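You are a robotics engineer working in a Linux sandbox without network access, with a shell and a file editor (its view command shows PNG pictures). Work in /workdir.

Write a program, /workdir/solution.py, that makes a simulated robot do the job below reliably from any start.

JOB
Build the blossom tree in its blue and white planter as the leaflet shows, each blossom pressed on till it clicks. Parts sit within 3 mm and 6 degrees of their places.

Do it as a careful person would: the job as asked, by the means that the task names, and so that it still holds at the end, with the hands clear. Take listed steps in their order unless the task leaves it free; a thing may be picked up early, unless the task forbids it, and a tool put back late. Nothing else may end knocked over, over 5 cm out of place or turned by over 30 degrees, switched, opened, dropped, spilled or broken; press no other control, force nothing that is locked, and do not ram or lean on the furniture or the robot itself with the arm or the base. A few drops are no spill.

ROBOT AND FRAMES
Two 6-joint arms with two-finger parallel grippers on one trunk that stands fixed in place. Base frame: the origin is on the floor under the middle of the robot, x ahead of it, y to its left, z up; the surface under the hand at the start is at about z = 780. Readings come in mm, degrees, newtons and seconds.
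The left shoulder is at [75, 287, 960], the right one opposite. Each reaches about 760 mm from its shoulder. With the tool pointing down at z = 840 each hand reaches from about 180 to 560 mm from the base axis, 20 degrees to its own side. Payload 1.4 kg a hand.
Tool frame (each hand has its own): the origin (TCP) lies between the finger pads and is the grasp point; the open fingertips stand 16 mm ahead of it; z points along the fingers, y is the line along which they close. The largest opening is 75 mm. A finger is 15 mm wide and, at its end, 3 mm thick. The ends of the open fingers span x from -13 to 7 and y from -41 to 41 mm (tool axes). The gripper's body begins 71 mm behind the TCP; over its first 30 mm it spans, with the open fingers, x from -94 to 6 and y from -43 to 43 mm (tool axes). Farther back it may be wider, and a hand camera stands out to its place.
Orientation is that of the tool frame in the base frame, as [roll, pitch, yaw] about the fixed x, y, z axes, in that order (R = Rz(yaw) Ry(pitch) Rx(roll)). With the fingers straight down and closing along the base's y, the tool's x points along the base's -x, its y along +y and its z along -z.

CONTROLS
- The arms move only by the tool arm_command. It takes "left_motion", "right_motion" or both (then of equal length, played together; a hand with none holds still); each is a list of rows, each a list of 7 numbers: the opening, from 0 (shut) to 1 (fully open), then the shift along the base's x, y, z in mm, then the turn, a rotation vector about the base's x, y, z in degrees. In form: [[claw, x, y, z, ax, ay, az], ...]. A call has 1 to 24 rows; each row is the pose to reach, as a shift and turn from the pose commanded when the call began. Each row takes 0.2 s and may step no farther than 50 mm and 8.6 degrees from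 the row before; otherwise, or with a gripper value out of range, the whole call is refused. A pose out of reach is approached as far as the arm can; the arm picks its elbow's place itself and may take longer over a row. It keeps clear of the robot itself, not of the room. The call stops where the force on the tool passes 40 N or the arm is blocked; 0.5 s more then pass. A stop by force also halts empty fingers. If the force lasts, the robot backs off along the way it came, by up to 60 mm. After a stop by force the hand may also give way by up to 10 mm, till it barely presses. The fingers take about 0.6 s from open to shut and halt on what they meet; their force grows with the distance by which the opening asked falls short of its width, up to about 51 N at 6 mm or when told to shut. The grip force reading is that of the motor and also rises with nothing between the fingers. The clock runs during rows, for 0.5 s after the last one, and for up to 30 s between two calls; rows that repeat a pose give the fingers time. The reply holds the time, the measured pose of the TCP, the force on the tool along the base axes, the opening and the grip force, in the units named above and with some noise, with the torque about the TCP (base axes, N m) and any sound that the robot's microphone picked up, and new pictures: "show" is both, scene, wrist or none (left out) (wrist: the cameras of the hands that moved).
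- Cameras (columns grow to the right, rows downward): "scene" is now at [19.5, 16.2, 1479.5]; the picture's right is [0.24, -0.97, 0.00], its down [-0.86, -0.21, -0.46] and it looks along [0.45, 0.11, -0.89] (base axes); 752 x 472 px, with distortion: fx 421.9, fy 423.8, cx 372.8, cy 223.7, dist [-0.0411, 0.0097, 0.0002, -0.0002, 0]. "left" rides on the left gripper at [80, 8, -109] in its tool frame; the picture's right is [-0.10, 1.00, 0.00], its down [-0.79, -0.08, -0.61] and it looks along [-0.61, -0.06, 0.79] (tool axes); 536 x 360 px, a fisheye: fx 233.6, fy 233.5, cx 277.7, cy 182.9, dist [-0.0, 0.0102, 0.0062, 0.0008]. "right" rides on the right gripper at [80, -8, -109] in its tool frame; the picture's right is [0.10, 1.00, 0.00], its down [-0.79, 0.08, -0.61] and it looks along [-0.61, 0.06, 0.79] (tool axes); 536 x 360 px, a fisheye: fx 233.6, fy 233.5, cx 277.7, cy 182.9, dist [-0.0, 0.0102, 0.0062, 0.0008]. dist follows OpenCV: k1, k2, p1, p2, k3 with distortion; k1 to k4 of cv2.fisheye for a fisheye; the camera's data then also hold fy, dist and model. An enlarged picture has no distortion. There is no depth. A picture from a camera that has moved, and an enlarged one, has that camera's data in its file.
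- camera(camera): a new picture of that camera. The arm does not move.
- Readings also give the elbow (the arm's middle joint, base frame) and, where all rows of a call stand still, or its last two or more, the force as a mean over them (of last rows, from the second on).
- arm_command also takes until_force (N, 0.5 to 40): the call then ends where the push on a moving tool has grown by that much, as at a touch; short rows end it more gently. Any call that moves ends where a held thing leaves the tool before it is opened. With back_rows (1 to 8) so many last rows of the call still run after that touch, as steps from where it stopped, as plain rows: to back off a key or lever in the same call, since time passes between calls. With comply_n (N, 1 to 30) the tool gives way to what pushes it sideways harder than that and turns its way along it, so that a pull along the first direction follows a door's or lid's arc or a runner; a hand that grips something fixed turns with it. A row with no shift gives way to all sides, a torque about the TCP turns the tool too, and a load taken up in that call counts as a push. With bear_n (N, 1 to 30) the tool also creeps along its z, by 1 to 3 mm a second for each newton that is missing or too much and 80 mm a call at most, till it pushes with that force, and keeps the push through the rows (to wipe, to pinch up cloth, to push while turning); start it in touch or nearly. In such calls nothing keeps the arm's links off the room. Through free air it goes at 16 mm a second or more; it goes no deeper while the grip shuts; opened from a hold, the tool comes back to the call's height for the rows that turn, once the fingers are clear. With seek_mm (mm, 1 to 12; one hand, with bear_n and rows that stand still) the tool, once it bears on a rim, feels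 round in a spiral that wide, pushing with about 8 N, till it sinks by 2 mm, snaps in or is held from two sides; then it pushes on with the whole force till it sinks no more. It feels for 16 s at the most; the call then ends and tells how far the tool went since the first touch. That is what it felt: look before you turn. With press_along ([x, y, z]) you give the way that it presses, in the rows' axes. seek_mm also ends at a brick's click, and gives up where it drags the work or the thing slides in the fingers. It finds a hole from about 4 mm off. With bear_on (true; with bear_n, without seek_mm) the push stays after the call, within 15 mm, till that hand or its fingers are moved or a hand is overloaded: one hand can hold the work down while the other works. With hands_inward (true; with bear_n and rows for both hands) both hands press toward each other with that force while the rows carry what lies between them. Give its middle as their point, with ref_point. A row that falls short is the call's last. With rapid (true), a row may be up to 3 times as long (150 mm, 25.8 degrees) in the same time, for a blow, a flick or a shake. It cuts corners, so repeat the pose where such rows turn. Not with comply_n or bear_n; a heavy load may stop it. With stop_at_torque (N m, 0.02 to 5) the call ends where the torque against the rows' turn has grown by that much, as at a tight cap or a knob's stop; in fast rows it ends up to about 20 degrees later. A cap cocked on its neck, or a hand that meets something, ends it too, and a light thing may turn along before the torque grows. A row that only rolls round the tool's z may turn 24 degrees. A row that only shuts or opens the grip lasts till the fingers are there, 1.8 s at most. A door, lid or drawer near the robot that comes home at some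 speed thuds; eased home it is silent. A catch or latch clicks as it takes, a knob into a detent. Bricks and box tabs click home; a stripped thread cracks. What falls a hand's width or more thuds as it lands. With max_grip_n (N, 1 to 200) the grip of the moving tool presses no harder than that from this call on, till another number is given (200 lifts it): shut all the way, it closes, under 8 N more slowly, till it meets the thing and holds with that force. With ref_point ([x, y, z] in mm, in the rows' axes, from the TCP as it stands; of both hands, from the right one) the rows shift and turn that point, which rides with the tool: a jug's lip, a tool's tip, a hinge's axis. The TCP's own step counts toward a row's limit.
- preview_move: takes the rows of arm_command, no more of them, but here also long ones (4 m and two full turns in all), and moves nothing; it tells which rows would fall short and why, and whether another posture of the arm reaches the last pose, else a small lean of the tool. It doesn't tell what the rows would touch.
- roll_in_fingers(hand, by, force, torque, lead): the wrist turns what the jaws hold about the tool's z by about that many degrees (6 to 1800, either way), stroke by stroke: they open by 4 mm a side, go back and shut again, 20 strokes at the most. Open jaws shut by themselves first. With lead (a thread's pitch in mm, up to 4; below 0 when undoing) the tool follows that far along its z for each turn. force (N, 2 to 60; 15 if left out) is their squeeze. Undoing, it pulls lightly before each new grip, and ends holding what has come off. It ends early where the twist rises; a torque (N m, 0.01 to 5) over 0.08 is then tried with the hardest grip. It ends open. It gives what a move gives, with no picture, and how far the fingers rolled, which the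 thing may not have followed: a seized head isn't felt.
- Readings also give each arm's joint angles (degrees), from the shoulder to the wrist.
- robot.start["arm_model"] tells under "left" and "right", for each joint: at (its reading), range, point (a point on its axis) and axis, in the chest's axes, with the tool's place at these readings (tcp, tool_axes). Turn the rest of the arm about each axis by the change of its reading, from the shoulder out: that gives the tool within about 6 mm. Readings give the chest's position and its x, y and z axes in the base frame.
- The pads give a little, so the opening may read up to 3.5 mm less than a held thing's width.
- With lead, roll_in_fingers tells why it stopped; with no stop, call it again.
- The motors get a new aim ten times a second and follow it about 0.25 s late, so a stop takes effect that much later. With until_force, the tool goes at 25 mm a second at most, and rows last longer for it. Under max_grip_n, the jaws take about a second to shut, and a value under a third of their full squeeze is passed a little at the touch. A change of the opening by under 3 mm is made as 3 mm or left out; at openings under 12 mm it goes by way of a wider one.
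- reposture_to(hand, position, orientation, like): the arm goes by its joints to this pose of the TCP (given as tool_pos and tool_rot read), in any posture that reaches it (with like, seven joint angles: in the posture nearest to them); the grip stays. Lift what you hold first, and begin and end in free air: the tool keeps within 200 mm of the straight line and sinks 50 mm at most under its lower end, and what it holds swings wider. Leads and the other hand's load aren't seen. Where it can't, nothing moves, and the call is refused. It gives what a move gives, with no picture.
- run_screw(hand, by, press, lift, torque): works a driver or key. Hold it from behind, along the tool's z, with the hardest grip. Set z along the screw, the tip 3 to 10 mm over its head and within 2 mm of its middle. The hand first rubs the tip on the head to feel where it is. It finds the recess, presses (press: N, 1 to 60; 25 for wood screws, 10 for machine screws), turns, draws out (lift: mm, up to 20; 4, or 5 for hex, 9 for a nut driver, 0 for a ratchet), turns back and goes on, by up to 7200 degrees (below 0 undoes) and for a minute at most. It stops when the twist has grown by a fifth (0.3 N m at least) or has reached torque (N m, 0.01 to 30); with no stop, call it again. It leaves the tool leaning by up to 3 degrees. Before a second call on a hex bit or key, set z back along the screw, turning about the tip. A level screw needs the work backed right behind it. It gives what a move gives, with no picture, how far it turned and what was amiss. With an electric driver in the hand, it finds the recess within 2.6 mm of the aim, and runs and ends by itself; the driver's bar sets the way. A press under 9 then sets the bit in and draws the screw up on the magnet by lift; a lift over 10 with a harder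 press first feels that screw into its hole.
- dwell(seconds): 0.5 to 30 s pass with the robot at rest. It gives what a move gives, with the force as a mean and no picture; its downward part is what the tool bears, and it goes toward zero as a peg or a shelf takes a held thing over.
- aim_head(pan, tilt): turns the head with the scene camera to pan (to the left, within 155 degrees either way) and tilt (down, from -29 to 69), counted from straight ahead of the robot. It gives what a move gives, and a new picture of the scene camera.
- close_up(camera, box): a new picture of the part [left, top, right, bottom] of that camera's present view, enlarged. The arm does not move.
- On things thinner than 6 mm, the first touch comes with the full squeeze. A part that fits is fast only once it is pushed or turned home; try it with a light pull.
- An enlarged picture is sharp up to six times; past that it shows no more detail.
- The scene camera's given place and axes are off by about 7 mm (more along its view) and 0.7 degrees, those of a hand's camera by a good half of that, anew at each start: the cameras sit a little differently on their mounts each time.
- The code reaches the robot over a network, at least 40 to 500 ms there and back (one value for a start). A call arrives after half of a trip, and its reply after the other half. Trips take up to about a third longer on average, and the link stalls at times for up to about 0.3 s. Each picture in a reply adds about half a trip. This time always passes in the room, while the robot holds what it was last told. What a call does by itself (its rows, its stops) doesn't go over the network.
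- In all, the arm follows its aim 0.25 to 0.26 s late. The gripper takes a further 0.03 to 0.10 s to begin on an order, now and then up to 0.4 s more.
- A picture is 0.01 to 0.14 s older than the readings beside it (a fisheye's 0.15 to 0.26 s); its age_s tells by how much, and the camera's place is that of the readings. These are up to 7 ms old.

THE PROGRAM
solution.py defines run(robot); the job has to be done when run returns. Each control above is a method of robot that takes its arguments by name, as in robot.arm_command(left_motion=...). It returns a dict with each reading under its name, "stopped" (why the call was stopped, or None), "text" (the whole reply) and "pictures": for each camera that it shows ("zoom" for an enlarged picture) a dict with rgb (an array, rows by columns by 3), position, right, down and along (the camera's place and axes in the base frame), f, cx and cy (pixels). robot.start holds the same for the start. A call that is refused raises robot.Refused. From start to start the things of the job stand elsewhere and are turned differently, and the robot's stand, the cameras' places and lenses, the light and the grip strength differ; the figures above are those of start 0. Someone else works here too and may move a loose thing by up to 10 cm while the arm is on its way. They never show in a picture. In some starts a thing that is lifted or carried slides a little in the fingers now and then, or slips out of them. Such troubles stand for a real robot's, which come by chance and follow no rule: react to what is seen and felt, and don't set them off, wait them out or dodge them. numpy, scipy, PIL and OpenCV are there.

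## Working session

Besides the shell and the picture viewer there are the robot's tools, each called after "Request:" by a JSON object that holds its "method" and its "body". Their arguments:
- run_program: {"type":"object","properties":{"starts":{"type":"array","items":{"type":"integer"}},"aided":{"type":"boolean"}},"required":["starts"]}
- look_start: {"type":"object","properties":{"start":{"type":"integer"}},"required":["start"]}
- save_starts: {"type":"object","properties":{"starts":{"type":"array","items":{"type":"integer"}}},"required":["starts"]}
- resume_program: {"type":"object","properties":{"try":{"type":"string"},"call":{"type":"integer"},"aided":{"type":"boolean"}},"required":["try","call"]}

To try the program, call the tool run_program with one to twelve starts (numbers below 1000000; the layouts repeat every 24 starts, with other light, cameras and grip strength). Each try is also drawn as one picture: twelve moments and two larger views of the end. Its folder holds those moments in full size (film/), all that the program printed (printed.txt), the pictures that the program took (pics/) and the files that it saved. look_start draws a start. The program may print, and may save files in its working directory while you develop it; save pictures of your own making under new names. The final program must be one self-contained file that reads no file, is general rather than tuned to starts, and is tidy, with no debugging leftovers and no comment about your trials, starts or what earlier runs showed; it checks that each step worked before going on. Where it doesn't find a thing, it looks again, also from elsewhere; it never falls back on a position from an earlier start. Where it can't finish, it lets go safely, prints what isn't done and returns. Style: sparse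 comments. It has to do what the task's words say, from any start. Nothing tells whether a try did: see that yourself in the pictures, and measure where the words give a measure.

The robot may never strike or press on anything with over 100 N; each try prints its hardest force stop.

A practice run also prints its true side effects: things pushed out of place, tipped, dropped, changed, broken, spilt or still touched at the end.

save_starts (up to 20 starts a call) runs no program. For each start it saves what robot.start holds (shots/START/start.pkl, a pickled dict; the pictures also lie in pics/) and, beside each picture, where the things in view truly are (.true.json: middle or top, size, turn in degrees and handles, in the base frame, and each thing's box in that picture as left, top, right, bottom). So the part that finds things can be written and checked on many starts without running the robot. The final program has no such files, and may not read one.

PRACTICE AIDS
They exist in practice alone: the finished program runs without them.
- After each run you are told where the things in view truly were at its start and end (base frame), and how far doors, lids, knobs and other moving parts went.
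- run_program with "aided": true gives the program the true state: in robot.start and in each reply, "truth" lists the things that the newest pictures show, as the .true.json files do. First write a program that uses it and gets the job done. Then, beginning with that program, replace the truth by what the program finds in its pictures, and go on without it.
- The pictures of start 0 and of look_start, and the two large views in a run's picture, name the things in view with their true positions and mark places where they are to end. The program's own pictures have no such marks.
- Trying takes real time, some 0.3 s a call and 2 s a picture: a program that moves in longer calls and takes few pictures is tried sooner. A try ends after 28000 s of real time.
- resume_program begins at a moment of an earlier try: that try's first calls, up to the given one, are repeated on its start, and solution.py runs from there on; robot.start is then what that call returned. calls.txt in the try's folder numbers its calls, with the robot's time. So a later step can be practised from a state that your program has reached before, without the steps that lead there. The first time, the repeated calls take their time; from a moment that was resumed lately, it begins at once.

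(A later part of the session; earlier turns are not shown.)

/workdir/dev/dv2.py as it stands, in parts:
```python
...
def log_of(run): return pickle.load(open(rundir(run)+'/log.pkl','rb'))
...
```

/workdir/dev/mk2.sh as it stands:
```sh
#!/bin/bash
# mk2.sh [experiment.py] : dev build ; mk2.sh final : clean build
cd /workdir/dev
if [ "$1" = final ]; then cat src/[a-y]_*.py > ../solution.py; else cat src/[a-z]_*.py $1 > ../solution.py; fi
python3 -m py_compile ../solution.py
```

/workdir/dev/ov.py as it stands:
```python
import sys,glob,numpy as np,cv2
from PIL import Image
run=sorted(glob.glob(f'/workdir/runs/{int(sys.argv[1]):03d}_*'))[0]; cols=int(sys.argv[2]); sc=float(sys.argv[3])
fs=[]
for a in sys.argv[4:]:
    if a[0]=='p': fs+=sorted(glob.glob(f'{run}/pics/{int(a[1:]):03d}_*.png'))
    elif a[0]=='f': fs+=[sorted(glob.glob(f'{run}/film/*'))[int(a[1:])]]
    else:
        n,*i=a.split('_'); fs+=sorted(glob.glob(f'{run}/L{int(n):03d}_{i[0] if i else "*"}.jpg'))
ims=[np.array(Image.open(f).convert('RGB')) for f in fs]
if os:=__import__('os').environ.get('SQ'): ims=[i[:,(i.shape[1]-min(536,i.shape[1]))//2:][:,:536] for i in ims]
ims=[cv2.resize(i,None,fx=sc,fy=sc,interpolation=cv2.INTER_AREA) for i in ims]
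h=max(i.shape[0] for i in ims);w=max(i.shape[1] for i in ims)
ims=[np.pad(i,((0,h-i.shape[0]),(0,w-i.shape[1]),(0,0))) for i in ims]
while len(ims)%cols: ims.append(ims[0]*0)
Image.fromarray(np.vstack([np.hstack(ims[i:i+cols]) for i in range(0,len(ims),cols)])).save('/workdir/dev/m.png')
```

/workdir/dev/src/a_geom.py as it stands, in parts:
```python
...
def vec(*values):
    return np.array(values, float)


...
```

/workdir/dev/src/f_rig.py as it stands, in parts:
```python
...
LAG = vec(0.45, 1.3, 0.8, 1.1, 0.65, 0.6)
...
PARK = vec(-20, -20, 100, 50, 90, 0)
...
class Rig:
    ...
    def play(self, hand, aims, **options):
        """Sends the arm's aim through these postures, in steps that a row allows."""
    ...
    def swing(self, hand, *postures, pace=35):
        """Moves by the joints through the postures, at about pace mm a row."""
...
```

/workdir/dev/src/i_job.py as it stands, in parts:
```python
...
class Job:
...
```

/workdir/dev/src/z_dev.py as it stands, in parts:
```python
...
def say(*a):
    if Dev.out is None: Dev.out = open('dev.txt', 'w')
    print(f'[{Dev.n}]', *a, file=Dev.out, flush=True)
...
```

```bash
cd /workdir/dev; cut -c1-220 ../runs/021_*/dev.txt | sed 's/blossom:[^ ]* *//g'
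```

```text
[2] look1 0.1s finger:1.00 finger:0.00
[4] look2 0.0s finger:0.63 finger:0.63
[6] look3 0.2s planter:0.97(4.3,0.5) moss plate:0.97(3.8,0.6) lucky envelope:1.00(2.9,0.5) 
[7] look4 0.2s planter:0.97(1.1,0.2) 
[8] look5 0.2s moss plate:1.00(0.8,0.1) tree trunk:0.99(1.9,0.9) lucky envelope:1.00(0.7,0.3) long branch:0.97(2.2,3.0) short branch:0.97(2.0,1.8)
[8] PLAN moss plate right 0.48146711499367223 26 [17.17  5.3  28.2 ] [-0.25  0.43 -0.87]
[11] look6 0.6s planter:0.89(1.0,0.2) moss plate:0.97(1.2,0.1) lucky envelope:1.00(0.8,0.1) short branch:0.90(1.3,0.2) finger:0.77 finger:0.86 
[14] look7 0.4s planter:0.80(0.5,0.1) moss plate:0.99(0.3,0.1) lucky envelope:0.92(1.0,0.5) finger:0.70 finger:0.72 
[15] grasp err [ 0.91 -3.01 -0.58 -0.29 -0.08 -0.1 ]
[16] width 27.4 26
[18] look8 0.2s planter:0.76(0.2,0.1) moss plate:0.99(3.0,0.3) 
[19] lifted [-0.2  0.2 -2.5] 27.4
[21] look9 0.2s planter:0.93(0.2,0.0) moss plate:0.99(0.5,0.2) 
[21] CHECKPOINT 21
[24] look10 0.2s planter:0.83(3.2,0.3) moss plate:0.97(0.3,0.1) 
[27] look11 0.2s planter:0.85(0.5,0.1) moss plate:0.97(0.2,0.1) 
[27] hover [-0.97 -1.6   3.04] [-0.13 -2.54  3.85] [-0.2   0.27  0.07] [0.22 0.17 0.22] [ 0.19  0.02 -0.32  0.27 -0.01  0.16]
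[31] look12 0.2s planter:0.99(0.2,0.0) moss plate:0.85(0.1,0.0) 
[31] hover [-1.56 -3.32  0.67] [-1.76 -3.85  0.62] [-0.53  1.01 -0.44] [0.21 0.16 0.22] [ 0.13  0.04 -0.35  0.36 -0.04  0.15]
[35] look13 0.2s planter:0.97(0.2,0.0) moss plate:0.94(0.1,0.0) 
[35] hover [ 0.44 -2.45 -0.88] [-0.65 -1.31 -2.49] [-0.25  0.41 -0.02] [0.2  0.16 0.21] [ 0.22  0.11 -0.16  0.15 -0.04  0.16]
[39] look14 0.2s planter:0.97(0.0,0.0) moss plate:0.96(0.1,0.0) 
[39] hover [ 0.11 -2.73 -0.06] [ 0.23 -2.52  0.05] [-0.5   0.28  0.04] [0.2  0.16 0.2 ] [ 0.21  0.12 -0.15  0.1  -0.05  0.14]
[43] look15 0.2s planter:0.98(0.0,0.0) moss plate:0.88(0.0,0.0) 
[43] hover [-1.26 -3.55  0.47] [-1.37 -3.44  0.72] [-0.47  0.76 -0.4 ] [0.19 0.16 0.2 ] [ 0.18  0.12 -0.2   0.15 -0.1   0.13]
[47] look16 0.2s planter:0.99(0.1,0.0) moss plate:0.92(0.1,0.0) 
[47] hover [ 0.16 -3.66 -0.31] [ 0.06 -3.44 -0.21] [-0.61  0.21  0.  ] [0.2  0.15 0.2 ] [ 0.2   0.12 -0.17  0.11 -0.03  0.12]
[49] down 6.0 [-0.27 -1.67  6.96 -0.18  0.42 -0.26] [0.  0.3 4.4]
[50] down 3.0 [-1.1   0.99  5.48 -0.62 -0.15  0.44] [1.3 2.5 7.5]
[51] down 0.0 [ 0.15 -1.61  4.88 -0.6  -0.1   0.05] [0.2 2.6 8.3]
[53] look17 0.2s planter:0.98(0.2,0.0) moss plate:0.75(0.0,0.1) 
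[53] seen [ 0.56 -2.23  7.16 -0.87 -0.17  0.07]
[54] press 3 [-0.68 -1.55  6.46 -1.04 -0.09  0.19] [-1.  -1.1  4.2] [ 0.17  0.04  0.02  0.1   0.11 -0.  ]
[55] press 6 [-0.97 -2.01  5.36 -1.16  0.02  0.26] [0.1 0.3 7.1] [ 0.16  0.14  0.05  0.12  0.11 -0.1 ]
[56] press 10 [-2.27 -2.15  3.74 -1.25  0.33  0.34] [-0.1 -0.1 11.3] [ 0.18  0.27  0.1   0.27  0.   -0.1 ]
[57] press 15 [-3.97 -2.78  1.82 -1.41  0.75  0.4 ] [ 1.1  1.2 14.7] [ 0.18  0.41  0.15  0.54 -0.09 -0.1 ]
[60] look18 0.2s planter:0.98(0.3,0.1) moss plate:0.93(0.4,2.1) 
[60] seen [ 0.09 -2.56  7.14 -3.04  0.49 -0.06]
[64] look19 0.3s planter:0.98(0.3,0.1) moss plate:0.96(0.3,0.2) finger:0.70 finger:0.61 lucky envelope:1.00(0.2,0.0)
[64] left [ 2.51  0.19 50.29] [-0.06 -3.23 -0.16]
[64] CHECKPOINT 64
[64] PLAN tree trunk left 0.8927970919750545 10.0 [ 21.71  -4.67 124.02] [ 0.06  0.56 -0.83]
[68] look20 0.3s tree trunk:0.98(1.1,0.1) lucky envelope:1.00(0.6,0.7) long branch:0.97(1.6,0.1) short branch:0.94(0.8,0.2) finger:0.88 finger:0.91
[71] look21 0.3s tree trunk:0.97(0.0,0.0) lucky envelope:1.00(0.1,0.1) short branch:0.95(0.1,0.1) finger:0.88 finger:0.90 long branch:0.96(0.1,0.0)
[72] grasp err [ 0.64  0.3  -1.27  0.41  0.07  0.13]
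[73] width 10.6 10.0
[75] look22 0.2s tree trunk:0.99(0.1,1.9) lucky envelope:1.00(0.3,0.1) short branch:0.97(0.3,0.1) long branch:0.96(0.4,0.1)
[76] lifted [-0.2  0.4 -3.1] 9.6
[78] look23 0.2s tree trunk:0.99(2.6,1.0) lucky envelope:1.00(0.0,0.0) short branch:0.96(0.1,0.1) long branch:0.96(0.1,0.0)
[78] CHECKPOINT 78
[82] look24 0.3s planter:0.93(2.3,0.0) moss plate:0.92(0.6,0.3) tree trunk:0.95(1.1,0.5) 
[85] look25 0.3s planter:0.95(0.2,0.1) moss plate:0.92(0.2,0.1) tree trunk:0.96(0.2,0.2) 
[85] hover [-1.25  1.44  6.97] [-2.43  0.19  6.44] [ 0.22  0.35 -0.22] [0.21 0.18 0.23] [ 0.26 -0.07  0.03  0.25  0.46 -0.24]
[89] look26 0.3s planter:0.93(0.1,0.0) moss plate:0.93(0.1,0.0) tree trunk:0.96(0.1,0.1) 
[89] hover [-1.17  0.44  6.25] [-0.4   2.43  6.22] [ 0.31  0.03 -0.03] [0.19 0.16 0.21] [ 0.09 -0.07  0.05  0.21  0.47 -0.2 ]
[93] look27 0.3s planter:0.96(0.1,0.0) moss plate:0.92(0.1,0.0) tree trunk:0.86(0.2,0.0) 
[93] hover [-0.41  2.89  6.5 ] [-3.12  0.83  7.61] [ 0.11  0.44 -0.28] [0.18 0.15 0.21] [ 0.32 -0.19  0.02  0.38  0.37 -0.21]
[97] look28 0.5s planter:0.98(0.0,0.0) moss plate:0.00(0.0,0.0) tree trunk:0.97(0.0,0.0) 
[97] hover [-2.48 -0.27  5.48] [-0.41  2.52  4.53] [ 0.41  0.29 -0.12] [0.19 0.16 0.23] [ 0.07 -0.03 -0.01  0.18  0.43 -0.22]
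[101] look29 0.6s planter:0.98(0.1,0.0) moss plate:0.00(0.0,0.0) tree trunk:0.92(0.1,0.0) 
[101] hover [-1.56  2.29  4.07] [-3.04  0.84  3.88] [ 0.27  0.53 -0.08] [0.19 0.16 0.23] [ 0.24 -0.01 -0.    0.17  0.42 -0.26]
[105] look30 0.5s planter:0.98(0.0,0.0) moss plate:0.00(0.0,0.0) tree trunk:0.92(0.0,0.0) 
[105] hover [-1.33  1.28  4.45] [-0.39  3.61  4.52] [0.38 0.23 0.38] [0.19 0.16 0.23] [ 0.05 -0.02  0.01  0.15  0.45 -0.28]
[107] down 25.0 [ 0.65  2.3  29.44 -0.11 -0.2   0.37] [ 3.5 -3.1  0.7]
[108] down 12.5 [ 0.04 -2.4  12.22 -0.2   0.05 -0.38] [ 5.2 -3.8  1.1]
[109] down 0.0 [ 1.95  0.71  4.28 -0.23 -0.29  0.12] [ 2.4 -4.4  1.6]
[111] look31 0.6s planter:0.99(0.3,0.1) moss plate:0.45(0.0,0.0) tree trunk:0.92(0.1,0.0) 
[111] seen [ 0.45 -1.04  4.29 -0.19 -0.09 -0.18]
[112] press 3 [-1.07 -2.36  2.21 -0.28  0.21 -0.41] [-2.8  1.8  3.8] [ 0.06  0.09  0.19 -0.1  -0.29 -0.  ]
[113] press 6 [-2.5  -3.53  1.46 -0.39  0.42 -0.5 ] [ 1.3 -1.5  8.9] [ 0.14  0.11  0.25 -0.05 -0.48  0.1 ]
[114] press 10 [-3.85 -3.81 -0.36 -0.44  0.74 -0.51] [-2.9  2.1  8.8] [ 0.13  0.23  0.32  0.01 -0.68  0.2 ]
[115] press 15 [-6.17 -3.42 -2.19 -0.31  1.16 -0.51] [-2.4  2.5 15.2] [ 0.17  0.33  0.39  0.27 -0.79  0.3 ]
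[118] look32 0.6s planter:0.99(0.1,0.2) moss plate:0.48(0.0,0.1) tree trunk:0.94(0.6,0.4) 
[118] seen [-0.15 -0.67  4.72  0.37  0.13  0.14]
[122] look33 0.7s planter:0.98(0.2,0.1) moss plate:0.47(0.1,0.1) tree trunk:0.88(0.7,0.6) finger:0.89 finger:0.93
[122] left [-24.27  -0.58  56.2 ] [0.46 0.38 0.07]
[122] CHECKPOINT 122
[122] PLAN lucky envelope left 2.7255999129543884 28 [ 0.   -8.79 51.77] [ 0.    0.87 -0.5 ]
[126] look34 0.2s tree trunk:0.88(0.1,0.0) lucky envelope:1.00(2.9,0.3) short branch:0.99(3.5,0.3) finger:0.40 finger:0.74
[128] look35 0.3s lucky envelope:0.99(0.2,0.1) short branch:0.87(0.3,0.1) finger:0.00 finger:0.00
[129] grasp err [-2.87  0.65 -5.47  0.23  0.89  0.33]
[130] width 27.2 28
[131] look36 0.1s lucky envelope:0.98(1.2,0.5) short branch:0.79(0.1,0.0)
[132] lifted [ 0.3  1.2 -3.4] 27.2
[133] look37 0.0s lucky envelope:0.86(0.7,0.8)
[133] CHECKPOINT 133
[135] look38 0.2s planter:0.71(0.5,0.1) moss plate:0.00(0.0,0.0) tree trunk:0.74(0.2,0.1) lucky envelope:0.89(0.7,0.3)
[137] look39 0.2s planter:0.70(0.1,0.0) moss plate:0.00(0.0,0.0) tree trunk:0.81(0.2,0.1) lucky envelope:0.70(0.2,0.2)
[137] hover [-0.19  1.35  2.45] [0.19 0.09 2.52] [ 0.27  0.56 -0.34] [0.9  0.36 0.31] [-0.09  0.03 -0.02 -0.09  0.11 -0.36]
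[138] down 13.0 [-2.39 -1.71 12.61 -0.06  0.48 -0.22] [0.  0.8 1.8]
[139] down 6.5 [ 0.31  1.28 12.09  0.26 -0.01 -0.1 ] [-3.5  0.7  4.6]
[140] down 0.0 [ 1.85 -1.34 11.65 -0.01 -1.27  0.67] [-2.1  1.3  4.8]
[141] look40 0.2s planter:0.72(0.2,0.0) moss plate:0.00(0.0,0.0) tree trunk:0.90(0.1,0.1) lucky envelope:0.65(0.2,0.4)
[141] seen [ 2.68 -0.05 12.93 -0.06 -1.73  0.53]
[142] press 3 [ 0.18  0.19  7.66  0.31 -0.94  0.09] [ 1.8 -0.6  1.2] [-0.    0.37  0.02  0.41 -0.54  0.01]
[143] press 6 [-1.24 -0.61  4.36  0.23 -0.52 -0.14] [ 0.8 -1.4  5.5] [ 0.01  0.65  0.1   0.39 -0.92  0.2 ]
[144] press 10 [-2.87 -0.82  2.03  0.36 -0.32 -0.33] [-1.1 -0.6 10.7] [ 0.12  0.78  0.3   0.29 -1.02  0.21]
[145] press 15 [-4.69 -1.1  -0.44  0.51  0.1  -0.64] [ 0.9 -1.5 14.3] [ 0.17  0.9   0.38  0.48 -1.35  0.21]
[147] look41 0.2s planter:0.89(0.2,0.5) moss plate:0.00(0.0,0.0) tree trunk:0.75(0.1,0.1) lucky envelope:0.81(1.6,0.9)
[147] seen [-0.23  0.61  4.47  0.29 -1.82 -0.96]
[150] look42 0.4s planter:0.60(0.5,0.7) moss plate:0.00(0.0,0.0) tree trunk:0.82(0.1,0.1) lucky envelope:0.98(1.3,0.9) finger:0.54 finger:0.52
[150] left [ 41.36 -28.58  39.49] [ 2.14  0.29 -1.77]
[150] CHECKPOINT 150
[150] PLAN long branch left 1.431339470660379 8.78 [-43.96   0.24  27.46] [-0.05  0.51 -0.86]
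[154] look43 0.3s long branch:0.98(1.8,0.2) short branch:0.98(1.6,0.2) finger:0.00 finger:0.59
[157] look44 0.3s long branch:0.99(0.1,0.0) finger:0.86 finger:0.87 short branch:0.98(0.1,0.0)
[158] grasp err [-2.   -0.85 -2.22  0.1   0.47 -0.04]
[159] width 8.0 8.78
[160] look45 0.1s long branch:0.95(0.6,0.6)
[161] lifted [-0.4  0.3 -2.1] 7.8
[162] look46 0.1s long branch:0.95(1.1,1.7)
[162] CHECKPOINT 162
[165] look47 0.5s planter:0.93(0.4,0.6) moss plate:0.45(0.1,0.0) tree trunk:0.98(0.2,0.1) long branch:1.00(0.4,0.6) lucky envelope:1.00(0.5,1.4)
[168] look48 0.5s planter:0.94(0.2,0.1) moss plate:0.67(0.1,0.0) tree trunk:0.98(0.1,0.1) long branch:0.97(0.1,0.1) lucky envelope:1.00(0.2,0.1)
[168] hover [-1.06 -1.19  2.33] [-1.11 -0.48  2.59] [0.26 0.19 0.06] [0.24 0.18 0.24] [-0.43 -0.23  0.21 -0.1  -0.45  0.19]
[172] look49 0.5s planter:0.96(0.1,0.0) moss plate:0.00(0.0,0.0) tree trunk:0.98(0.1,0.1) long branch:0.97(0.1,0.0) lucky envelope:1.00(0.1,0.0)
[172] hover [-0.98 -1.11  1.54] [-2.01 -0.97  2.32] [ 0.43  0.31 -0.57] [0.21 0.16 0.22] [-0.36 -0.4   0.25 -0.04 -0.41 -0.14]
[176] look50 0.4s planter:0.96(0.1,0.0) moss plate:0.00(0.0,0.0) tree trunk:0.98(0.1,0.1) long branch:0.99(0.1,0.1) lucky envelope:1.00(0.0,0.0)
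[176] hover [-1.38 -1.69  5.09] [-1.99 -1.88  4.09] [ 0.06  0.14 -0.38] [0.2  0.15 0.21] [-0.28 -0.39  0.37 -0.12 -0.38 -0.21]
[180] look51 0.5s planter:0.94(0.1,0.0) moss plate:0.00(0.0,0.0) tree trunk:0.98(0.1,0.1) long branch:0.97(0.1,0.1) lucky envelope:1.00(0.1,0.0)
[180] hover [-1.6  -1.54  2.43] [-0.86  0.02  2.82] [ 0.02  0.1  -0.08] [0.19 0.15 0.2 ] [-0.39 -0.45  0.25 -0.02 -0.32 -0.27]
[181] down 11.0 [ 1.08  0.23 13.48  0.19 -0.39  0.14] [0.1 1.5 4.5]
[182] down 5.5 [ 3.51  1.67 13.07 -0.65 -0.73 -0.04] [-1.8  0.2  4.7]
[183] down 0.0 [ 5.9   1.65 10.21 -0.43 -1.47  0.29] [-1.   2.8  6.9]
[185] look52 0.5s planter:0.95(0.0,0.0) moss plate:0.82(0.1,0.0) tree trunk:0.59(0.1,0.1) long branch:0.79(0.1,0.1) lucky envelope:0.40(0.1,0.1)
[185] seen [ 6.37  1.18  9.72 -0.74 -1.49  0.43]
[186] press 3 [ 1.17  6.36 -1.12  0.43  0.3   0.37] [-0.1  0.2  2.8] [-0.25  0.7   0.22  1.02  0.28 -0.5 ]
[187] press 6 [-1.42  7.88 -6.4   0.92  0.89  0.35] [ 0.3 -0.3  4.2] [-0.22  0.91  0.73  1.02  0.51 -0.6 ]
[188] press 10 [-3.65  8.53 -8.62  1.19  1.41  0.34] [-1.4 -0.2  7.9] [-0.17  0.99  0.81  1.41  0.59 -0.6 ]
[191] look53 0.5s planter:0.96(0.1,0.1) moss plate:0.89(0.0,0.0) tree trunk:0.98(0.6,3.3) long branch:0.97(2.0,4.3) lucky envelope:0.52(0.1,0.1)
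[191] seen [ 0.93  1.29 -0.71 -0.1   0.42 -1.  ]
[195] look54 0.6s planter:0.96(0.0,0.0) moss plate:0.94(0.0,0.0) tree trunk:0.00(0.0,0.0) long branch:0.79(2.6,2.2) finger:0.96 finger:0.88 lucky envelope:0.63(0.1,0.2)
[195] left [-45.48   2.45  55.38] [-0.36  1.29  0.62]
[195] CHECKPOINT 195
[195] PLAN short branch left 1.3713046900979977 8.92 [25.94  0.98 27.  ] [ 0.25  0.5  -0.83]
[198] look55 0.1s short branch:0.95(0.2,0.0) finger:0.62 finger:0.99
[200] look56 0.1s short branch:0.96(0.1,0.0) finger:0.49 finger:0.96
[201] grasp err [-2.44  1.54 -4.12  0.51  0.84  0.03]
[202] width 8.2 8.92
[203] look57 0.0s short branch:0.90(0.7,0.7)
[204] lifted [-0.2  0.  -2.7] 8.0
[205] look58 0.0s short branch:0.92(1.2,2.6)
[205] CHECKPOINT 205
[209] look59 0.4s planter:0.96(0.3,0.1) moss plate:0.00(0.0,0.0) tree trunk:0.00(0.0,0.0) lucky envelope:0.50(0.0,0.0) short branch:0.94(0.7,0.4)
[211] look60 0.3s planter:0.98(0.1,0.0) moss plate:0.00(0.0,0.0) tree trunk:0.45(0.3,0.1) lucky envelope:0.00(0.0,0.0) short branch:0.89(0.2,0.2)
[211] hover [ 0.9   0.05 -0.52] [-1.31  0.55  0.27] [ 0.37  0.48 -0.1 ] [0.26 0.27 0.31] [ 0.22 -0.31  0.16  0.51  0.45 -0.14]
[214] look61 0.3s planter:0.96(0.0,0.0) moss plate:0.00(0.0,0.0) tree trunk:0.49(0.2,0.1) lucky envelope:0.00(0.0,0.0) short branch:0.90(0.1,0.1)
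[214] hover [-0.65 -0.73  2.81] [0.4  1.95 2.52] [0.55 0.22 0.13] [0.24 0.26 0.29] [-0.05 -0.3   0.14  0.47  0.4  -0.15]
[217] look62 0.3s planter:0.82(0.1,0.0) moss plate:0.00(0.0,0.0) tree trunk:0.00(0.0,0.0) lucky envelope:0.00(0.0,0.0) short branch:0.87(0.1,0.1)
[217] hover [ 1.97  1.16 -0.63] [ 0.84 -2.14 -3.54] [ 0.41  0.23 -0.16] [0.31 0.34 0.39] [ 0.2   0.1   0.06  0.05  0.21 -0.07]
[220] look63 0.4s planter:0.66(0.0,0.0) moss plate:0.00(0.0,0.0) tree trunk:0.00(0.0,0.0) lucky envelope:0.00(0.0,0.0) short branch:0.89(0.0,0.1)
[220] hover [-1.23 -1.73 -0.02] [-0.14  1.12  1.02] [0.55 0.25 0.22] [0.32 0.37 0.42] [-0.03 -0.02  0.04  0.22  0.31 -0.1 ]
[223] look64 0.2s planter:0.74(0.1,0.0) moss plate:0.00(0.0,0.0) tree trunk:0.00(0.0,0.0) lucky envelope:0.00(0.0,0.0) short branch:0.94(0.1,0.0)
[223] hover [-0.36 -0.69 -1.96] [-0.34 -0.52 -2.96] [0.77 0.31 0.27] [0.31 0.36 0.39] [0.03 0.04 0.16 0.02 0.52 0.04]
[224] down 11.0 [ 2.56  0.8  10.28  0.24 -0.17  0.31] [ 5.  -4.1  2.4]
[225] down 5.5 [ 1.13 -3.19 10.19 -0.43 -0.81 -0.21] [ 4.2 -4.1  3.4]
[226] down 0.0 [ 3.22 -0.79  9.5  -0.88 -1.12  0.18] [ 1.3 -3.   2.5]
[227] look65 0.2s planter:0.93(0.0,0.0) moss plate:0.00(0.0,0.0) tree trunk:0.00(0.0,0.0) lucky envelope:0.00(0.0,0.0) short branch:0.90(0.1,0.0)
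[227] seen [ 2.43 -2.45  9.74 -0.89 -1.14 -0.1 ]
[228] press 3 [ 1.53 -4.53  7.29 -1.2  -0.82 -0.47] [ 2.9 -3.2  6.2] [ 0.04  0.1   0.27 -0.34 -0.52 -0.  ]
[229] press 6 [ 0.4  -7.64  3.93 -1.72 -0.54 -0.84] [-0.8 -0.5  6.3] [ 0.15  0.1   0.97 -1.18 -1.1   0.1 ]
[230] press 10 [-2.58 -9.12  0.4  -1.76  0.25 -1.1 ] [-2.8  1.8  8.2] [ 0.27  0.35  0.99 -0.89 -1.62  0.3 ]
[231] press 15 [ -4.61 -10.25  -2.27  -1.81   0.82  -1.45] [-1.3 -1.1 13.8] [ 0.33  0.49  1.11 -0.78 -2.11  0.3 ]
[233] look66 0.3s planter:0.71(0.1,0.0) moss plate:0.00(0.0,0.0) tree trunk:0.00(0.0,0.0) lucky envelope:0.00(0.0,0.0) short branch:0.84(2.6,5.6)
[233] seen [-1.07 -7.93  7.29  3.09 -0.03  1.66]
[236] look67 0.4s planter:0.74(0.1,0.0) moss plate:0.54(0.0,0.0) tree trunk:0.60(1.0,1.6) lucky envelope:0.00(0.0,0.0) short branch:0.00(4.2,1.7) finger:0.98 finger:0.75
[236] left [69.65 -2.4  92.76] [0.32 1.69 0.94]
[236] CHECKPOINT 236
```

View /workdir/runs/021_start1/film.png

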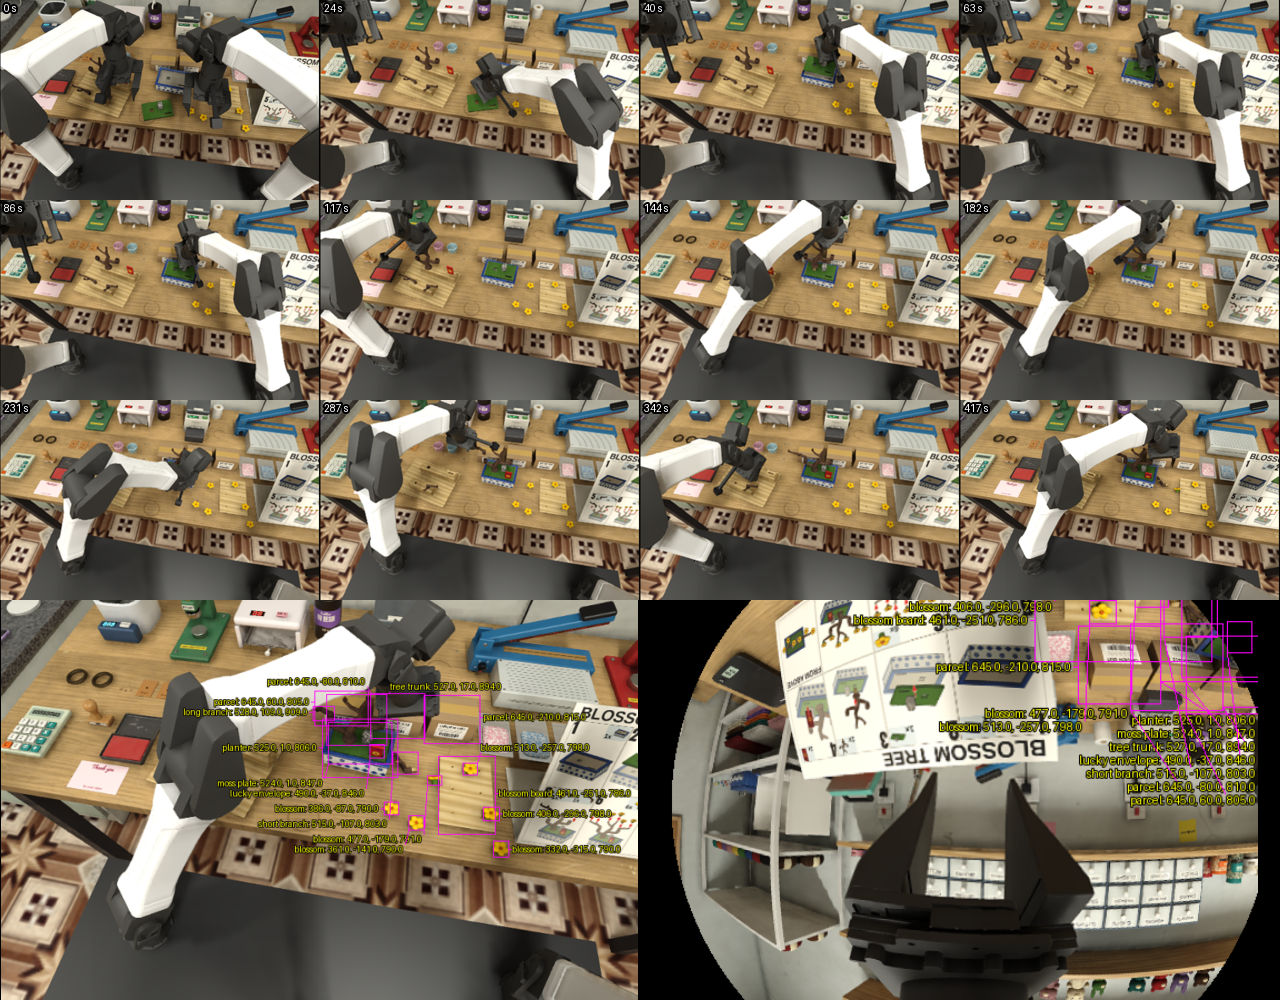

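```bash
cd /workdir/dev; SQ=1 python3 ov.py 21 4 0.75 11 19 25 33_0 39 42 51_0 52_0 53_0 60
```

```text
(no output)
```

View /workdir/dev/m.png

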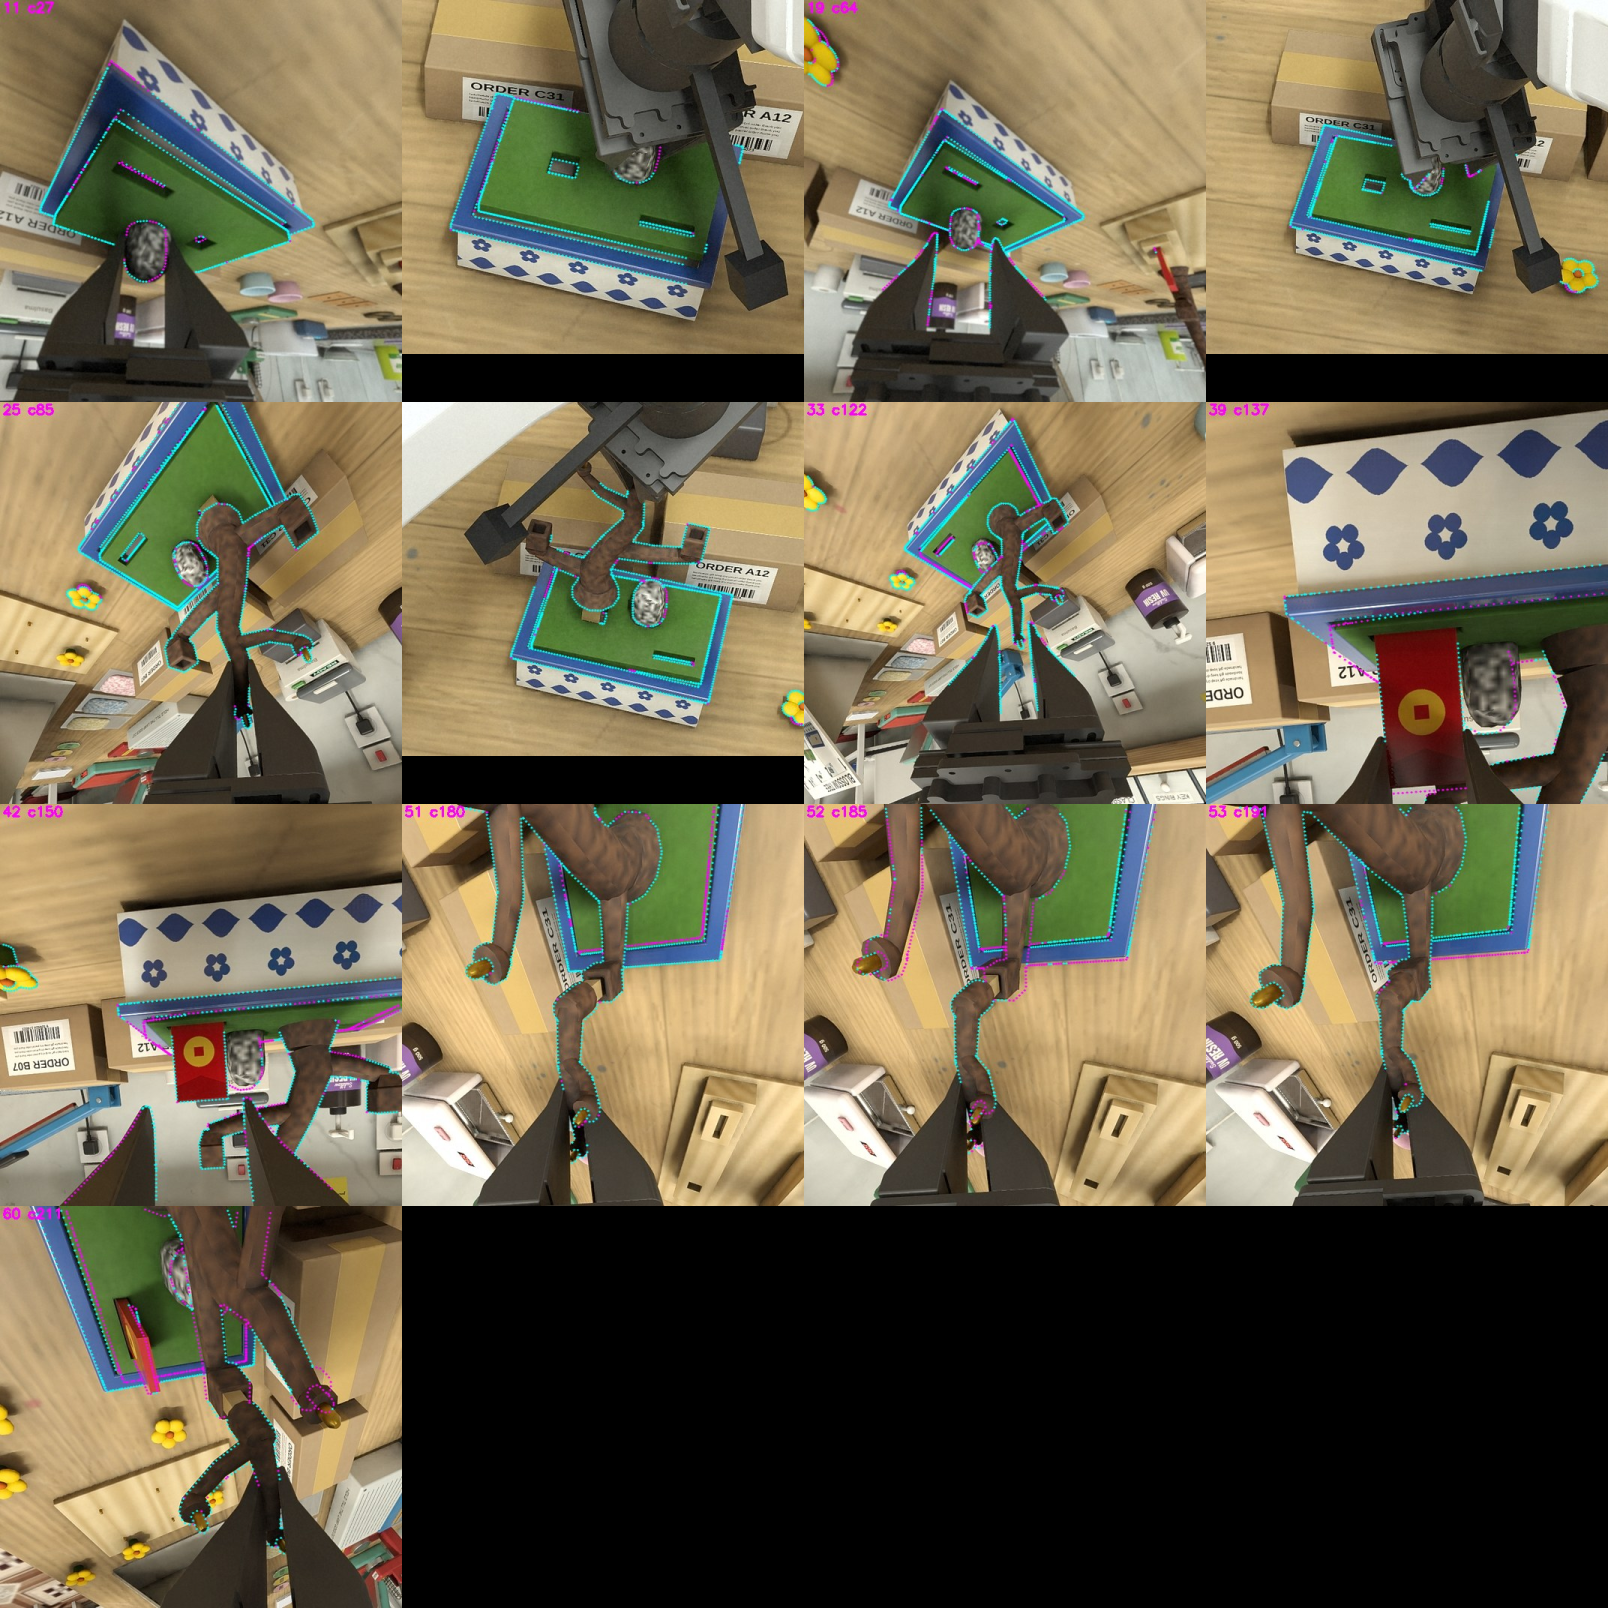

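```bash
cd /workdir/dev; python3 - <<'EOF'
from dv2 import *
L=log_of(21)
print(L[233]['text']); print(L[233].keys())
import collections
c=collections.Counter(l.split(':')[0][:60] for r in L for l in r['text'].split('\n')); print(c)
print(L[231]['truth'] if 'truth' in L[231] else None)
EOF
ls ../runs/021_start1 | grep -v '^[FL]0' ; cat ../runs/021_start1/printed.txt | head
```

```text
t: 413.8
left_tool_pos: [516.0, -74.3, 965.4]
left_tool_rot: [147.7, 23.0, 81.6]
left_wrist_force: [-0.1, 0.3, -0.9]
left_mean force: [-0.7, 0.9, -0.04]
left_torque: [0.01, -0.06, 0.0]
left_gripper_width: 22.0
left_grasp_force: 0.0
left_joint angles: [43.2, 46.1, 0.0, 51.5, 43.5, 92.0, -49.2]
left_elbow: [213.0, 156.0, 1143.1]
right_tool_pos: [349.2, -407.4, 1119.5]
right_tool_rot: [180.0, 49.5, 160.2]
right_wrist_force: [0.3, 0.0, -0.5]
right_mean force: [0.22, -0.06, -0.33]
right_torque: [-0.01, 0.0, -0.02]
right_gripper_width: 41.2
right_grasp_force: 0.1
right_joint angles: [-20.6, -21.3, 0.0, 101.0, 50.9, 89.3, -0.6]
right_elbow: [-11.0, -273.1, 1205.9]
left joints allow a turn about the tool's z of: [60.0, -170.0]
chest position: [-0.1, -0.0, 959.9]
chest axes: [[1.0, 0.0, 0.0], [0.0, 1.0, 0.0], [0.0, 0.0, 1.0]]
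head pan, tilt: [9.9, 59.9]
dict_keys(['n', 'call', 'kw', 'stopped', 'text', 't', 'left_tool_pos', 'left_tool_rot', 'left_wrist_force', 'left_mean force', 'left_torque', 'left_gripper_width', 'left_grasp_force', 'left_joint angles', 'left_elbow', 'right_tool_pos', 'right_tool_rot', 'right_wrist_force', 'right_mean force', 'right_torque', 'right_gripper_width', 'right_grasp_force', 'right_joint angles', 'right_elbow', "left joints allow a turn about the tool's z of", 'chest position', 'chest axes', 'head pan, tilt', 'truth'])
Counter({'t': 129, 'left_tool_pos': 129, 'left_tool_rot': 129, 'left_wrist_force': 129, 'left_torque': 129, 'left_gripper_width': 129, 'left_grasp_force': 129, 'left_joint angles': 129, 'left_elbow': 129, 'right_tool_pos': 129, 'right_tool_rot': 129, 'right_wrist_force': 129, 'right_torque': 129, 'right_gripper_width': 129, 'right_grasp_force': 129, 'right_joint angles': 129, 'right_elbow': 129, 'chest position': 129, 'chest axes': 129, 'head pan, tilt': 129, "left joints allow a turn about the tool's z of": 98, 'left_mean force': 34, 'right_mean force': 34, "right joints allow a turn about the tool's z of": 30, '1.33 times; it has an f, cx and cy of its own': 8, '4.37 times; it has an f, cx and cy of its own': 6, '3.31 times; it has an f, cx and cy of its own': 5, '1.30 times; it has an f, cx and cy of its own': 4, '1.25 times; it has an f, cx and cy of its own': 3, '1.31 times; it has an f, cx and cy of its own': 3, '5.26 times; it has an f, cx and cy of its own': 3, '1.74 times; it has an f, cx and cy of its own': 3, '4.36 times; it has an f, cx and cy of its own': 2, '1.09 times; it has an f, cx and cy of its own': 2, '3.30 times; it has an f, cx and cy of its own': 2, '2.26 times; it has an f, cx and cy of its own': 2, '1.56 times; it has an f,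 cx and cy of its own': 2, '1.48 times; it has an f, cx and cy of its own': 2, '1.47 times; it has an f, cx and cy of its own': 2, '1.78 times; it has an f, cx and cy of its own': 2, '1.73 times; it has an f, cx and cy of its own': 2, '2.20 times; it has an f, cx and cy of its own': 1, '2.21 times; it has an f, cx and cy of its own': 1, '3.44 times; it has an f, cx and cy of its own': 1, '3.51 times; it has an f, cx and cy of its own': 1, '3.50 times; it has an f, cx and cy of its own': 1, '1.34 times; it has an f, cx and cy of its own': 1, '3.34 times; it has an f, cx and cy of its own': 1, '3.94 times; it has an f, cx and cy of its own': 1, '1.23 times; it has an f, cx and cy of its own': 1, '4.13 times; it has an f, cx and cy of its own': 1, '4.04 times; it has an f, cx and cy of its own': 1, '4.31 times; it has an f, cx and cy of its own': 1, '1.29 times; it has an f, cx and cy of its own': 1, '4.38 times; it has an f, cx and cy of its own': 1, '1.13 times; it has an f, cx and cy of its own': 1, '3.25 times; it has an f, cx and cy of its own': 1, '1.27 times; it has an f, cx and cy of its own': 1, '2.92 times; it has an f, cx and cy of its own': 1, '1.20 times; it has an f, cx and cy of its own': 1, '3.33 times; it has an f, cx and cy of its own': 1, '3.46 times; it has an f, cx and cy of its own': 1, '1.38 times; it has an f, cx and cy of its own': 1, '3.27 times; it has an f, cx and cy of its own': 1, '3.36 times; it has an f, cx and cy of its own': 1, '3.35 times; it has an f, cx and cy of its own': 1, '1.10 times; it has an f, cx and cy of its own': 1, '2.58 times; it has an f, cx and cy of its own': 1, '2.39 times; it has an f, cx and cy of its own': 1, '5.58 times; it has an f, cx and cy of its own': 1, '2.72 times; it has an f, cx and cy of its own': 1, '2.62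 times; it has an f, cx and cy of its own': 1, '2.60 times; it has an f, cx and cy of its own': 1, '2.22 times; it has an f, cx and cy of its own': 1, '2.29 times; it has an f, cx and cy of its own': 1, '1.84 times; it has an f, cx and cy of its own': 1, '1.54 times; it has an f, cx and cy of its own': 1, '5.35 times; it has an f, cx and cy of its own': 1, '1.49 times; it has an f, cx and cy of its own': 1, '5.19 times; it has an f, cx and cy of its own': 1, '1.46 times; it has an f, cx and cy of its own': 1, '5.25 times; it has an f, cx and cy of its own': 1, '1.41 times; it has an f, cx and cy of its own': 1, '5.29 times; it has an f, cx and cy of its own': 1, '1.36 times; it has an f, cx and cy of its own': 1, '5.32 times; it has an f, cx and cy of its own': 1, '1.26 times; it has an f, cx and cy of its own': 1, '3.72 times; it has an f, cx and cy of its own': 1, '1.82 times; it has an f, cx and cy of its own': 1, '1.90 times; it has an f, cx and cy of its own': 1, '1.79 times; it has an f, cx and cy of its own': 1, '5.60 times; it has an f, cx and cy of its own': 1, '1.71 times; it has an f, cx and cy of its own': 1, '1.62 times; it has an f, cx and cy of its own': 1, '1.39 times; it has an f, cx and cy of its own': 1})
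[{'name': 'planter', 'centre': [525.0, 1.0, 806.0], 'size': [154.0, 104.0, 52.0], 'yaw': -96.0, 'tilt': 0, 'foot_top_z': [780.0, 832.0]}, {'name': 'moss plate', 'centre': [524.0, 1.0, 847.0], 'size': [132.0, 82.0, 41.0], 'yaw': -96.0, 'tilt': 0, 'foot_top_z': [826.0, 867.0]}, {'name': 'tree trunk', 'centre': [526.0, 13.0, 894.0], 'size': [126.0, 36.0, 176.0], 'yaw': -96.0, 'tilt': 3, 'foot_top_z': [803.0, 985.0]}, {'name': 'lucky envelope', 'centre': [493.0, -37.0, 846.0], 'size': [28.0, 5.0, 56.0], 'yaw': -96.0, 'tilt': 0, 'foot_top_z': [818.0, 874.0]}, {'name': 'long branch', 'centre': [526.0, 103.0, 915.0], 'size': [85.0, 34.0, 70.0], 'yaw': -96.0, 'tilt': 1, 'foot_top_z': [879.0, 950.0]}, {'name': 'short branch', 'centre': [500.0, -62.0, 942.0], 'size': [61.0, 46.0, 56.0], 'yaw': -95.0, 'tilt': 3, 'foot_top_z': [912.0, 971.0]}, {'name': 'blossom', 'centre': [386.0, -87.0, 790.0], 'size': [32.0, 30.0, 20.0], 'yaw': 91.0, 'tilt': 0, 'foot_top_z': [780.0, 800.0]}, {'name': 'blossom', 'centre': [406.0, -296.0, 798.0], 'size': [32.0, 30.0, 20.0], 'yaw': 59.0, 'tilt': 0, 'foot_top_z': [788.0, 808.0]}, {'name': 'blossom', 'centre': [332.0, -315.0, 790.0], 'size': [32.0, 30.0, 20.0], 'yaw': -179.0, 'tilt': 0, 'foot_top_z': [780.0, 800.0]}, {'name': 'blossom', 'centre': [495.0, -147.0, 790.0], 'size': [32.0, 30.0, 20.0], 'yaw': 35.0, 'tilt': 0, 'foot_top_z': [780.0, 800.0]}, {'name': 'blossom', 'centre': [361.0, -141.0, 790.0], 'size': [32.0, 30.0, 20.0], 'yaw': 99.0, 'tilt': 0, 'foot_top_z': [780.0, 800.0]}, {'name': 'blossom', 'centre': [513.0, -257.0, 798.0], 'size': [32.0, 30.0, 20.0], 'yaw': 177.0, 'tilt': 0, 'foot_top_z': [788.0, 808.0]}, {'name': 'parcel', 'centre': [645.0, -80.0, 810.0], 'size': [120.0, 90.0, 60.0], 'yaw': -90.0, 'tilt': 0, 'foot_top_z': [780.0, 840.0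]}, {'name': 'parcel', 'centre': [645.0, 60.0, 805.0], 'size': [120.0, 90.0, 50.0], 'yaw': -90.0, 'tilt': 0, 'foot_top_z': [780.0, 830.0]}, {'name': 'parcel', 'centre': [645.0, -210.0, 815.0], 'size': [110.0, 80.0, 70.0], 'yaw': -90.0, 'tilt': 0, 'foot_top_z': [780.0, 850.0]}, {'name': 'blossom board', 'centre': [461.0, -251.0, 786.0], 'size': [120.0, 180.0, 13.0], 'yaw': -90.0, 'tilt': 0, 'foot_top_z': [780.0, 793.0]}]
C021.pk
C064.pk
C078.pk
C122.pk
C133.pk
C150.pk
C162.pk
C195.pk
C205.pk
C236.pk
calls.txt
dev.txt
film
film.png
log.pkl
pics
pics.pkl
printed.txt
solution.py
```

```bash
cd /workdir/dev; cat > x4.py <<'EOF'
def main(robot):
    job = Job(robot); rig = job.rig; h = rig.hands[0]; rng = np.random.default_rng(1)
    rig.swing(rig.hands[1], PARK)
    q0 = vec(30, 28, 88, 31, 99, 60); rig.swing(h, q0); I = np.eye(6)
    for j in (0, 2, 3, 4, 5):
        h.aim = h.aim; rig.play(h, [h.q] * 2); base = h.aim.copy(); o = []; s = h.q.copy(); p = h.pose
        step = .05 if j in (0, 4) else .1
        for k in range(22):
            rig.play(h, [base + I[j] * (LAG[j] * .7 + k * step)] * 2); o.append(h.q[j] - base[j])
        say('creep', j, LAG[j] * .7, step, np.array(o), h.q - s)
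    for j in (0, 2, 3, 4):
      for back, rows in ((1.0, 5), (2.0, 6)):
        rig.play(h, [h.q] * 2); base = h.aim.copy(); o = []; s = h.q.copy()
        for k in range(8):
            t = rng.uniform(-.6, .6); a = t - back - LAG[j]; b = t + LAG[j]; c = t - back + LAG[j]
            seq = [a] * 3 + list(np.linspace(c, b, rows)) + [b] * 2 + [t]
            rig.play(h, [base + I[j] * v for v in seq]); o.append(h.q[j] - base[j] - t)
        say('reapproach', j, back, np.array(o), np.std(o).round(3), h.q - s)
EOF
./mk2.sh x4.py
```

```text
(no output)
```

Request:
{"method": "run_program", "body": {"starts": [1]}}

```text
start 1: the program ran to its end; ended at 375 s after 189 calls; force stops 0; side effects: none; picture: runs/022_start1/film.png
truly, at the start (base frame, mm): planter middle [525.0, 1.0, 806.0], turned -96.0 degrees; moss plate middle [379.0, 59.0, 801.0], turned -73.0 degrees; tree trunk middle [499.0, 330.0, 878.0], turned -102.0 degrees; lucky envelope middle [477.0, 221.0, 846.0], turned -102.0 degrees; long branch middle [404.0, 406.0, 837.0], turned -102.0 degrees; short branch middle [373.0, 284.0, 831.0], turned -102.0 degrees; blossom middle [386.0, -87.0, 790.0], turned 91.0 degrees; blossom middle [406.0, -296.0, 798.0], turned 59.0 degrees; blossom middle [332.0, -315.0, 790.0], turned -179.0 degrees; blossom middle [495.0, -147.0, 790.0], turned 35.0 degrees; blossom middle [361.0, -141.0, 790.0], turned 99.0 degrees; blossom middle [513.0, -257.0, 798.0], turned 177.0 degrees; branch rack middle [443.0, 330.0, 804.0], turned -102.0 degrees; blossom board middle [461.0, -251.0, 786.0], turned -90.0 degrees; parcel middle [645.0, 60.0, 805.0], turned -90.0 degrees; parcel middle [645.0, -80.0, 810.0], turned -90.0 degrees
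truly, at the end (base frame, mm): planter middle [525.0, 1.0, 806.0], turned -96.0 degrees; moss plate middle [379.0, 59.0, 801.0], turned -73.0 degrees; tree trunk middle [499.0, 330.0, 878.0], turned -102.0 degrees; lucky envelope middle [477.0, 221.0, 846.0], turned -102.0 degrees; long branch middle [404.0, 406.0, 837.0], turned -102.0 degrees; short branch middle [373.0, 284.0, 831.0], turned -102.0 degrees; blossom middle [386.0, -87.0, 790.0], turned 91.0 degrees; blossom middle [406.0, -296.0, 798.0], turned 59.0 degrees; blossom middle [332.0, -315.0, 790.0], turned -179.0 degrees; blossom middle [495.0, -147.0, 790.0], turned 35.0 degrees; blossom middle [361.0, -141.0, 790.0], turned 99.0 degrees; blossom middle [513.0, -257.0, 798.0], turned 177.0 degrees; parcel middle [645.0, 60.0, 805.0], turned -90.0 degrees; parcel middle [645.0, -80.0, 810.0], turned -90.0 degrees; branch rack middle [443.0, 330.0, 804.0], turned -102.0 degrees; blossom tree leaflet middle [456.0, -560.0, 913.0], turned -89.0 degrees
```

```bash
cd /workdir/dev; cut -c1-260 ../runs/022_*/dev.txt
```

```text
[25] creep 0 0.315 0.05 [0.03 0.03 0.09 0.11 0.22 0.32 0.33 0.32 0.33 0.42 0.51 0.63 0.64 0.72 0.73 0.74 0.82 0.83 0.89 0.91 0.91 0.97] [ 1.03  0.04 -0.01  0.02  0.02  0.09]
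[48] creep 2 0.5599999999999999 0.1 [0.02 0.02 0.03 0.04 0.21 0.23 0.3  0.4  0.42 0.42 0.43 0.54 0.6  1.03 1.05 1.41 1.42 1.43 1.44 1.44 1.48 1.5 ] [-0.07  0.05  1.48 -0.04 -0.08  0.  ]
[71] creep 3 0.77 0.1 [0.08 0.1  0.77 0.77 0.76 0.77 0.76 0.82 1.11 1.13 1.12 1.12 1.13 1.47 1.5  1.5  1.69 1.78 1.78 2.04 2.14 2.14] [-0.06  0.06 -0.2   2.12 -0.08 -0.01]
[94] creep 4 0.45499999999999996 0.05 [0.   0.   0.01 0.1  0.1  0.1  0.1  0.08 0.09 0.09 0.18 0.18 0.19 0.19 0.2  0.2  0.2  0.2  0.49 0.49 0.49 0.49] [-0.09  0.12 -0.42  0.27  0.5   0.  ]
[117] creep 5 0.42 0.1 [-0.   -0.01 -0.   -0.    0.    0.11  0.61  0.6   0.5   0.6   0.61  0.6   1.    1.01  1.01  1.01  1.5   1.5   1.5   1.5   1.9   1.9 ] [ 0.04  0.16 -0.67  0.3  -0.01  2.  ]
[126] reapproach 0 1.0 [-0.02 -0.09 -0.2  -0.18 -0.17 -0.07 -0.19 -0.08] 0.064 [-0.15  0.11 -0.38  0.01 -0.22 -0.  ]
[135] reapproach 0 2.0 [-0.07 -0.18 -0.12 -0.17 -0.08 -0.09 -0.18 -0.05] 0.048 [-0.03  0.15 -0.44  0.04 -0.29  0.01]
[144] reapproach 2 1.0 [-0.69 -0.43 -0.23 -0.63 -0.71 -0.56 -0.16 -0.35] 0.198 [ 0.    0.07  0.44  0.    0.   -0.  ]
[153] reapproach 2 2.0 [-0.77 -0.16 -0.58 -0.81 -0.5  -0.09 -0.82 -0.93] 0.296 [-0.05  0.07 -1.36  0.01 -0.01  0.  ]
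[162] reapproach 3 1.0 [0.02 0.44 0.37 0.23 0.13 0.83 0.75 0.38] 0.262 [ 0.05  0.11 -0.33 -0.13  0.02  0.  ]
[171] reapproach 3 2.0 [0.45 0.3  0.41 0.08 0.51 0.32 0.38 0.43] 0.123 [ 0.03  0.07 -0.37  0.74 -0.01 -0.01]
[180] reapproach 4 1.0 [-0.28 -0.09 -0.22 -0.05 -0.34 -0.37 -0.13 -0.4 ] 0.124 [-0.    0.12 -0.27  0.03 -0.9   0.01]
[189] reapproach 4 2.0 [-0.32 -0.23 -0.35 -0.27 -0.23 -0.41 -0.39 -0.27] 0.066 [-0.07  0.1  -0.32  0.28  0.09  0.  ]
```

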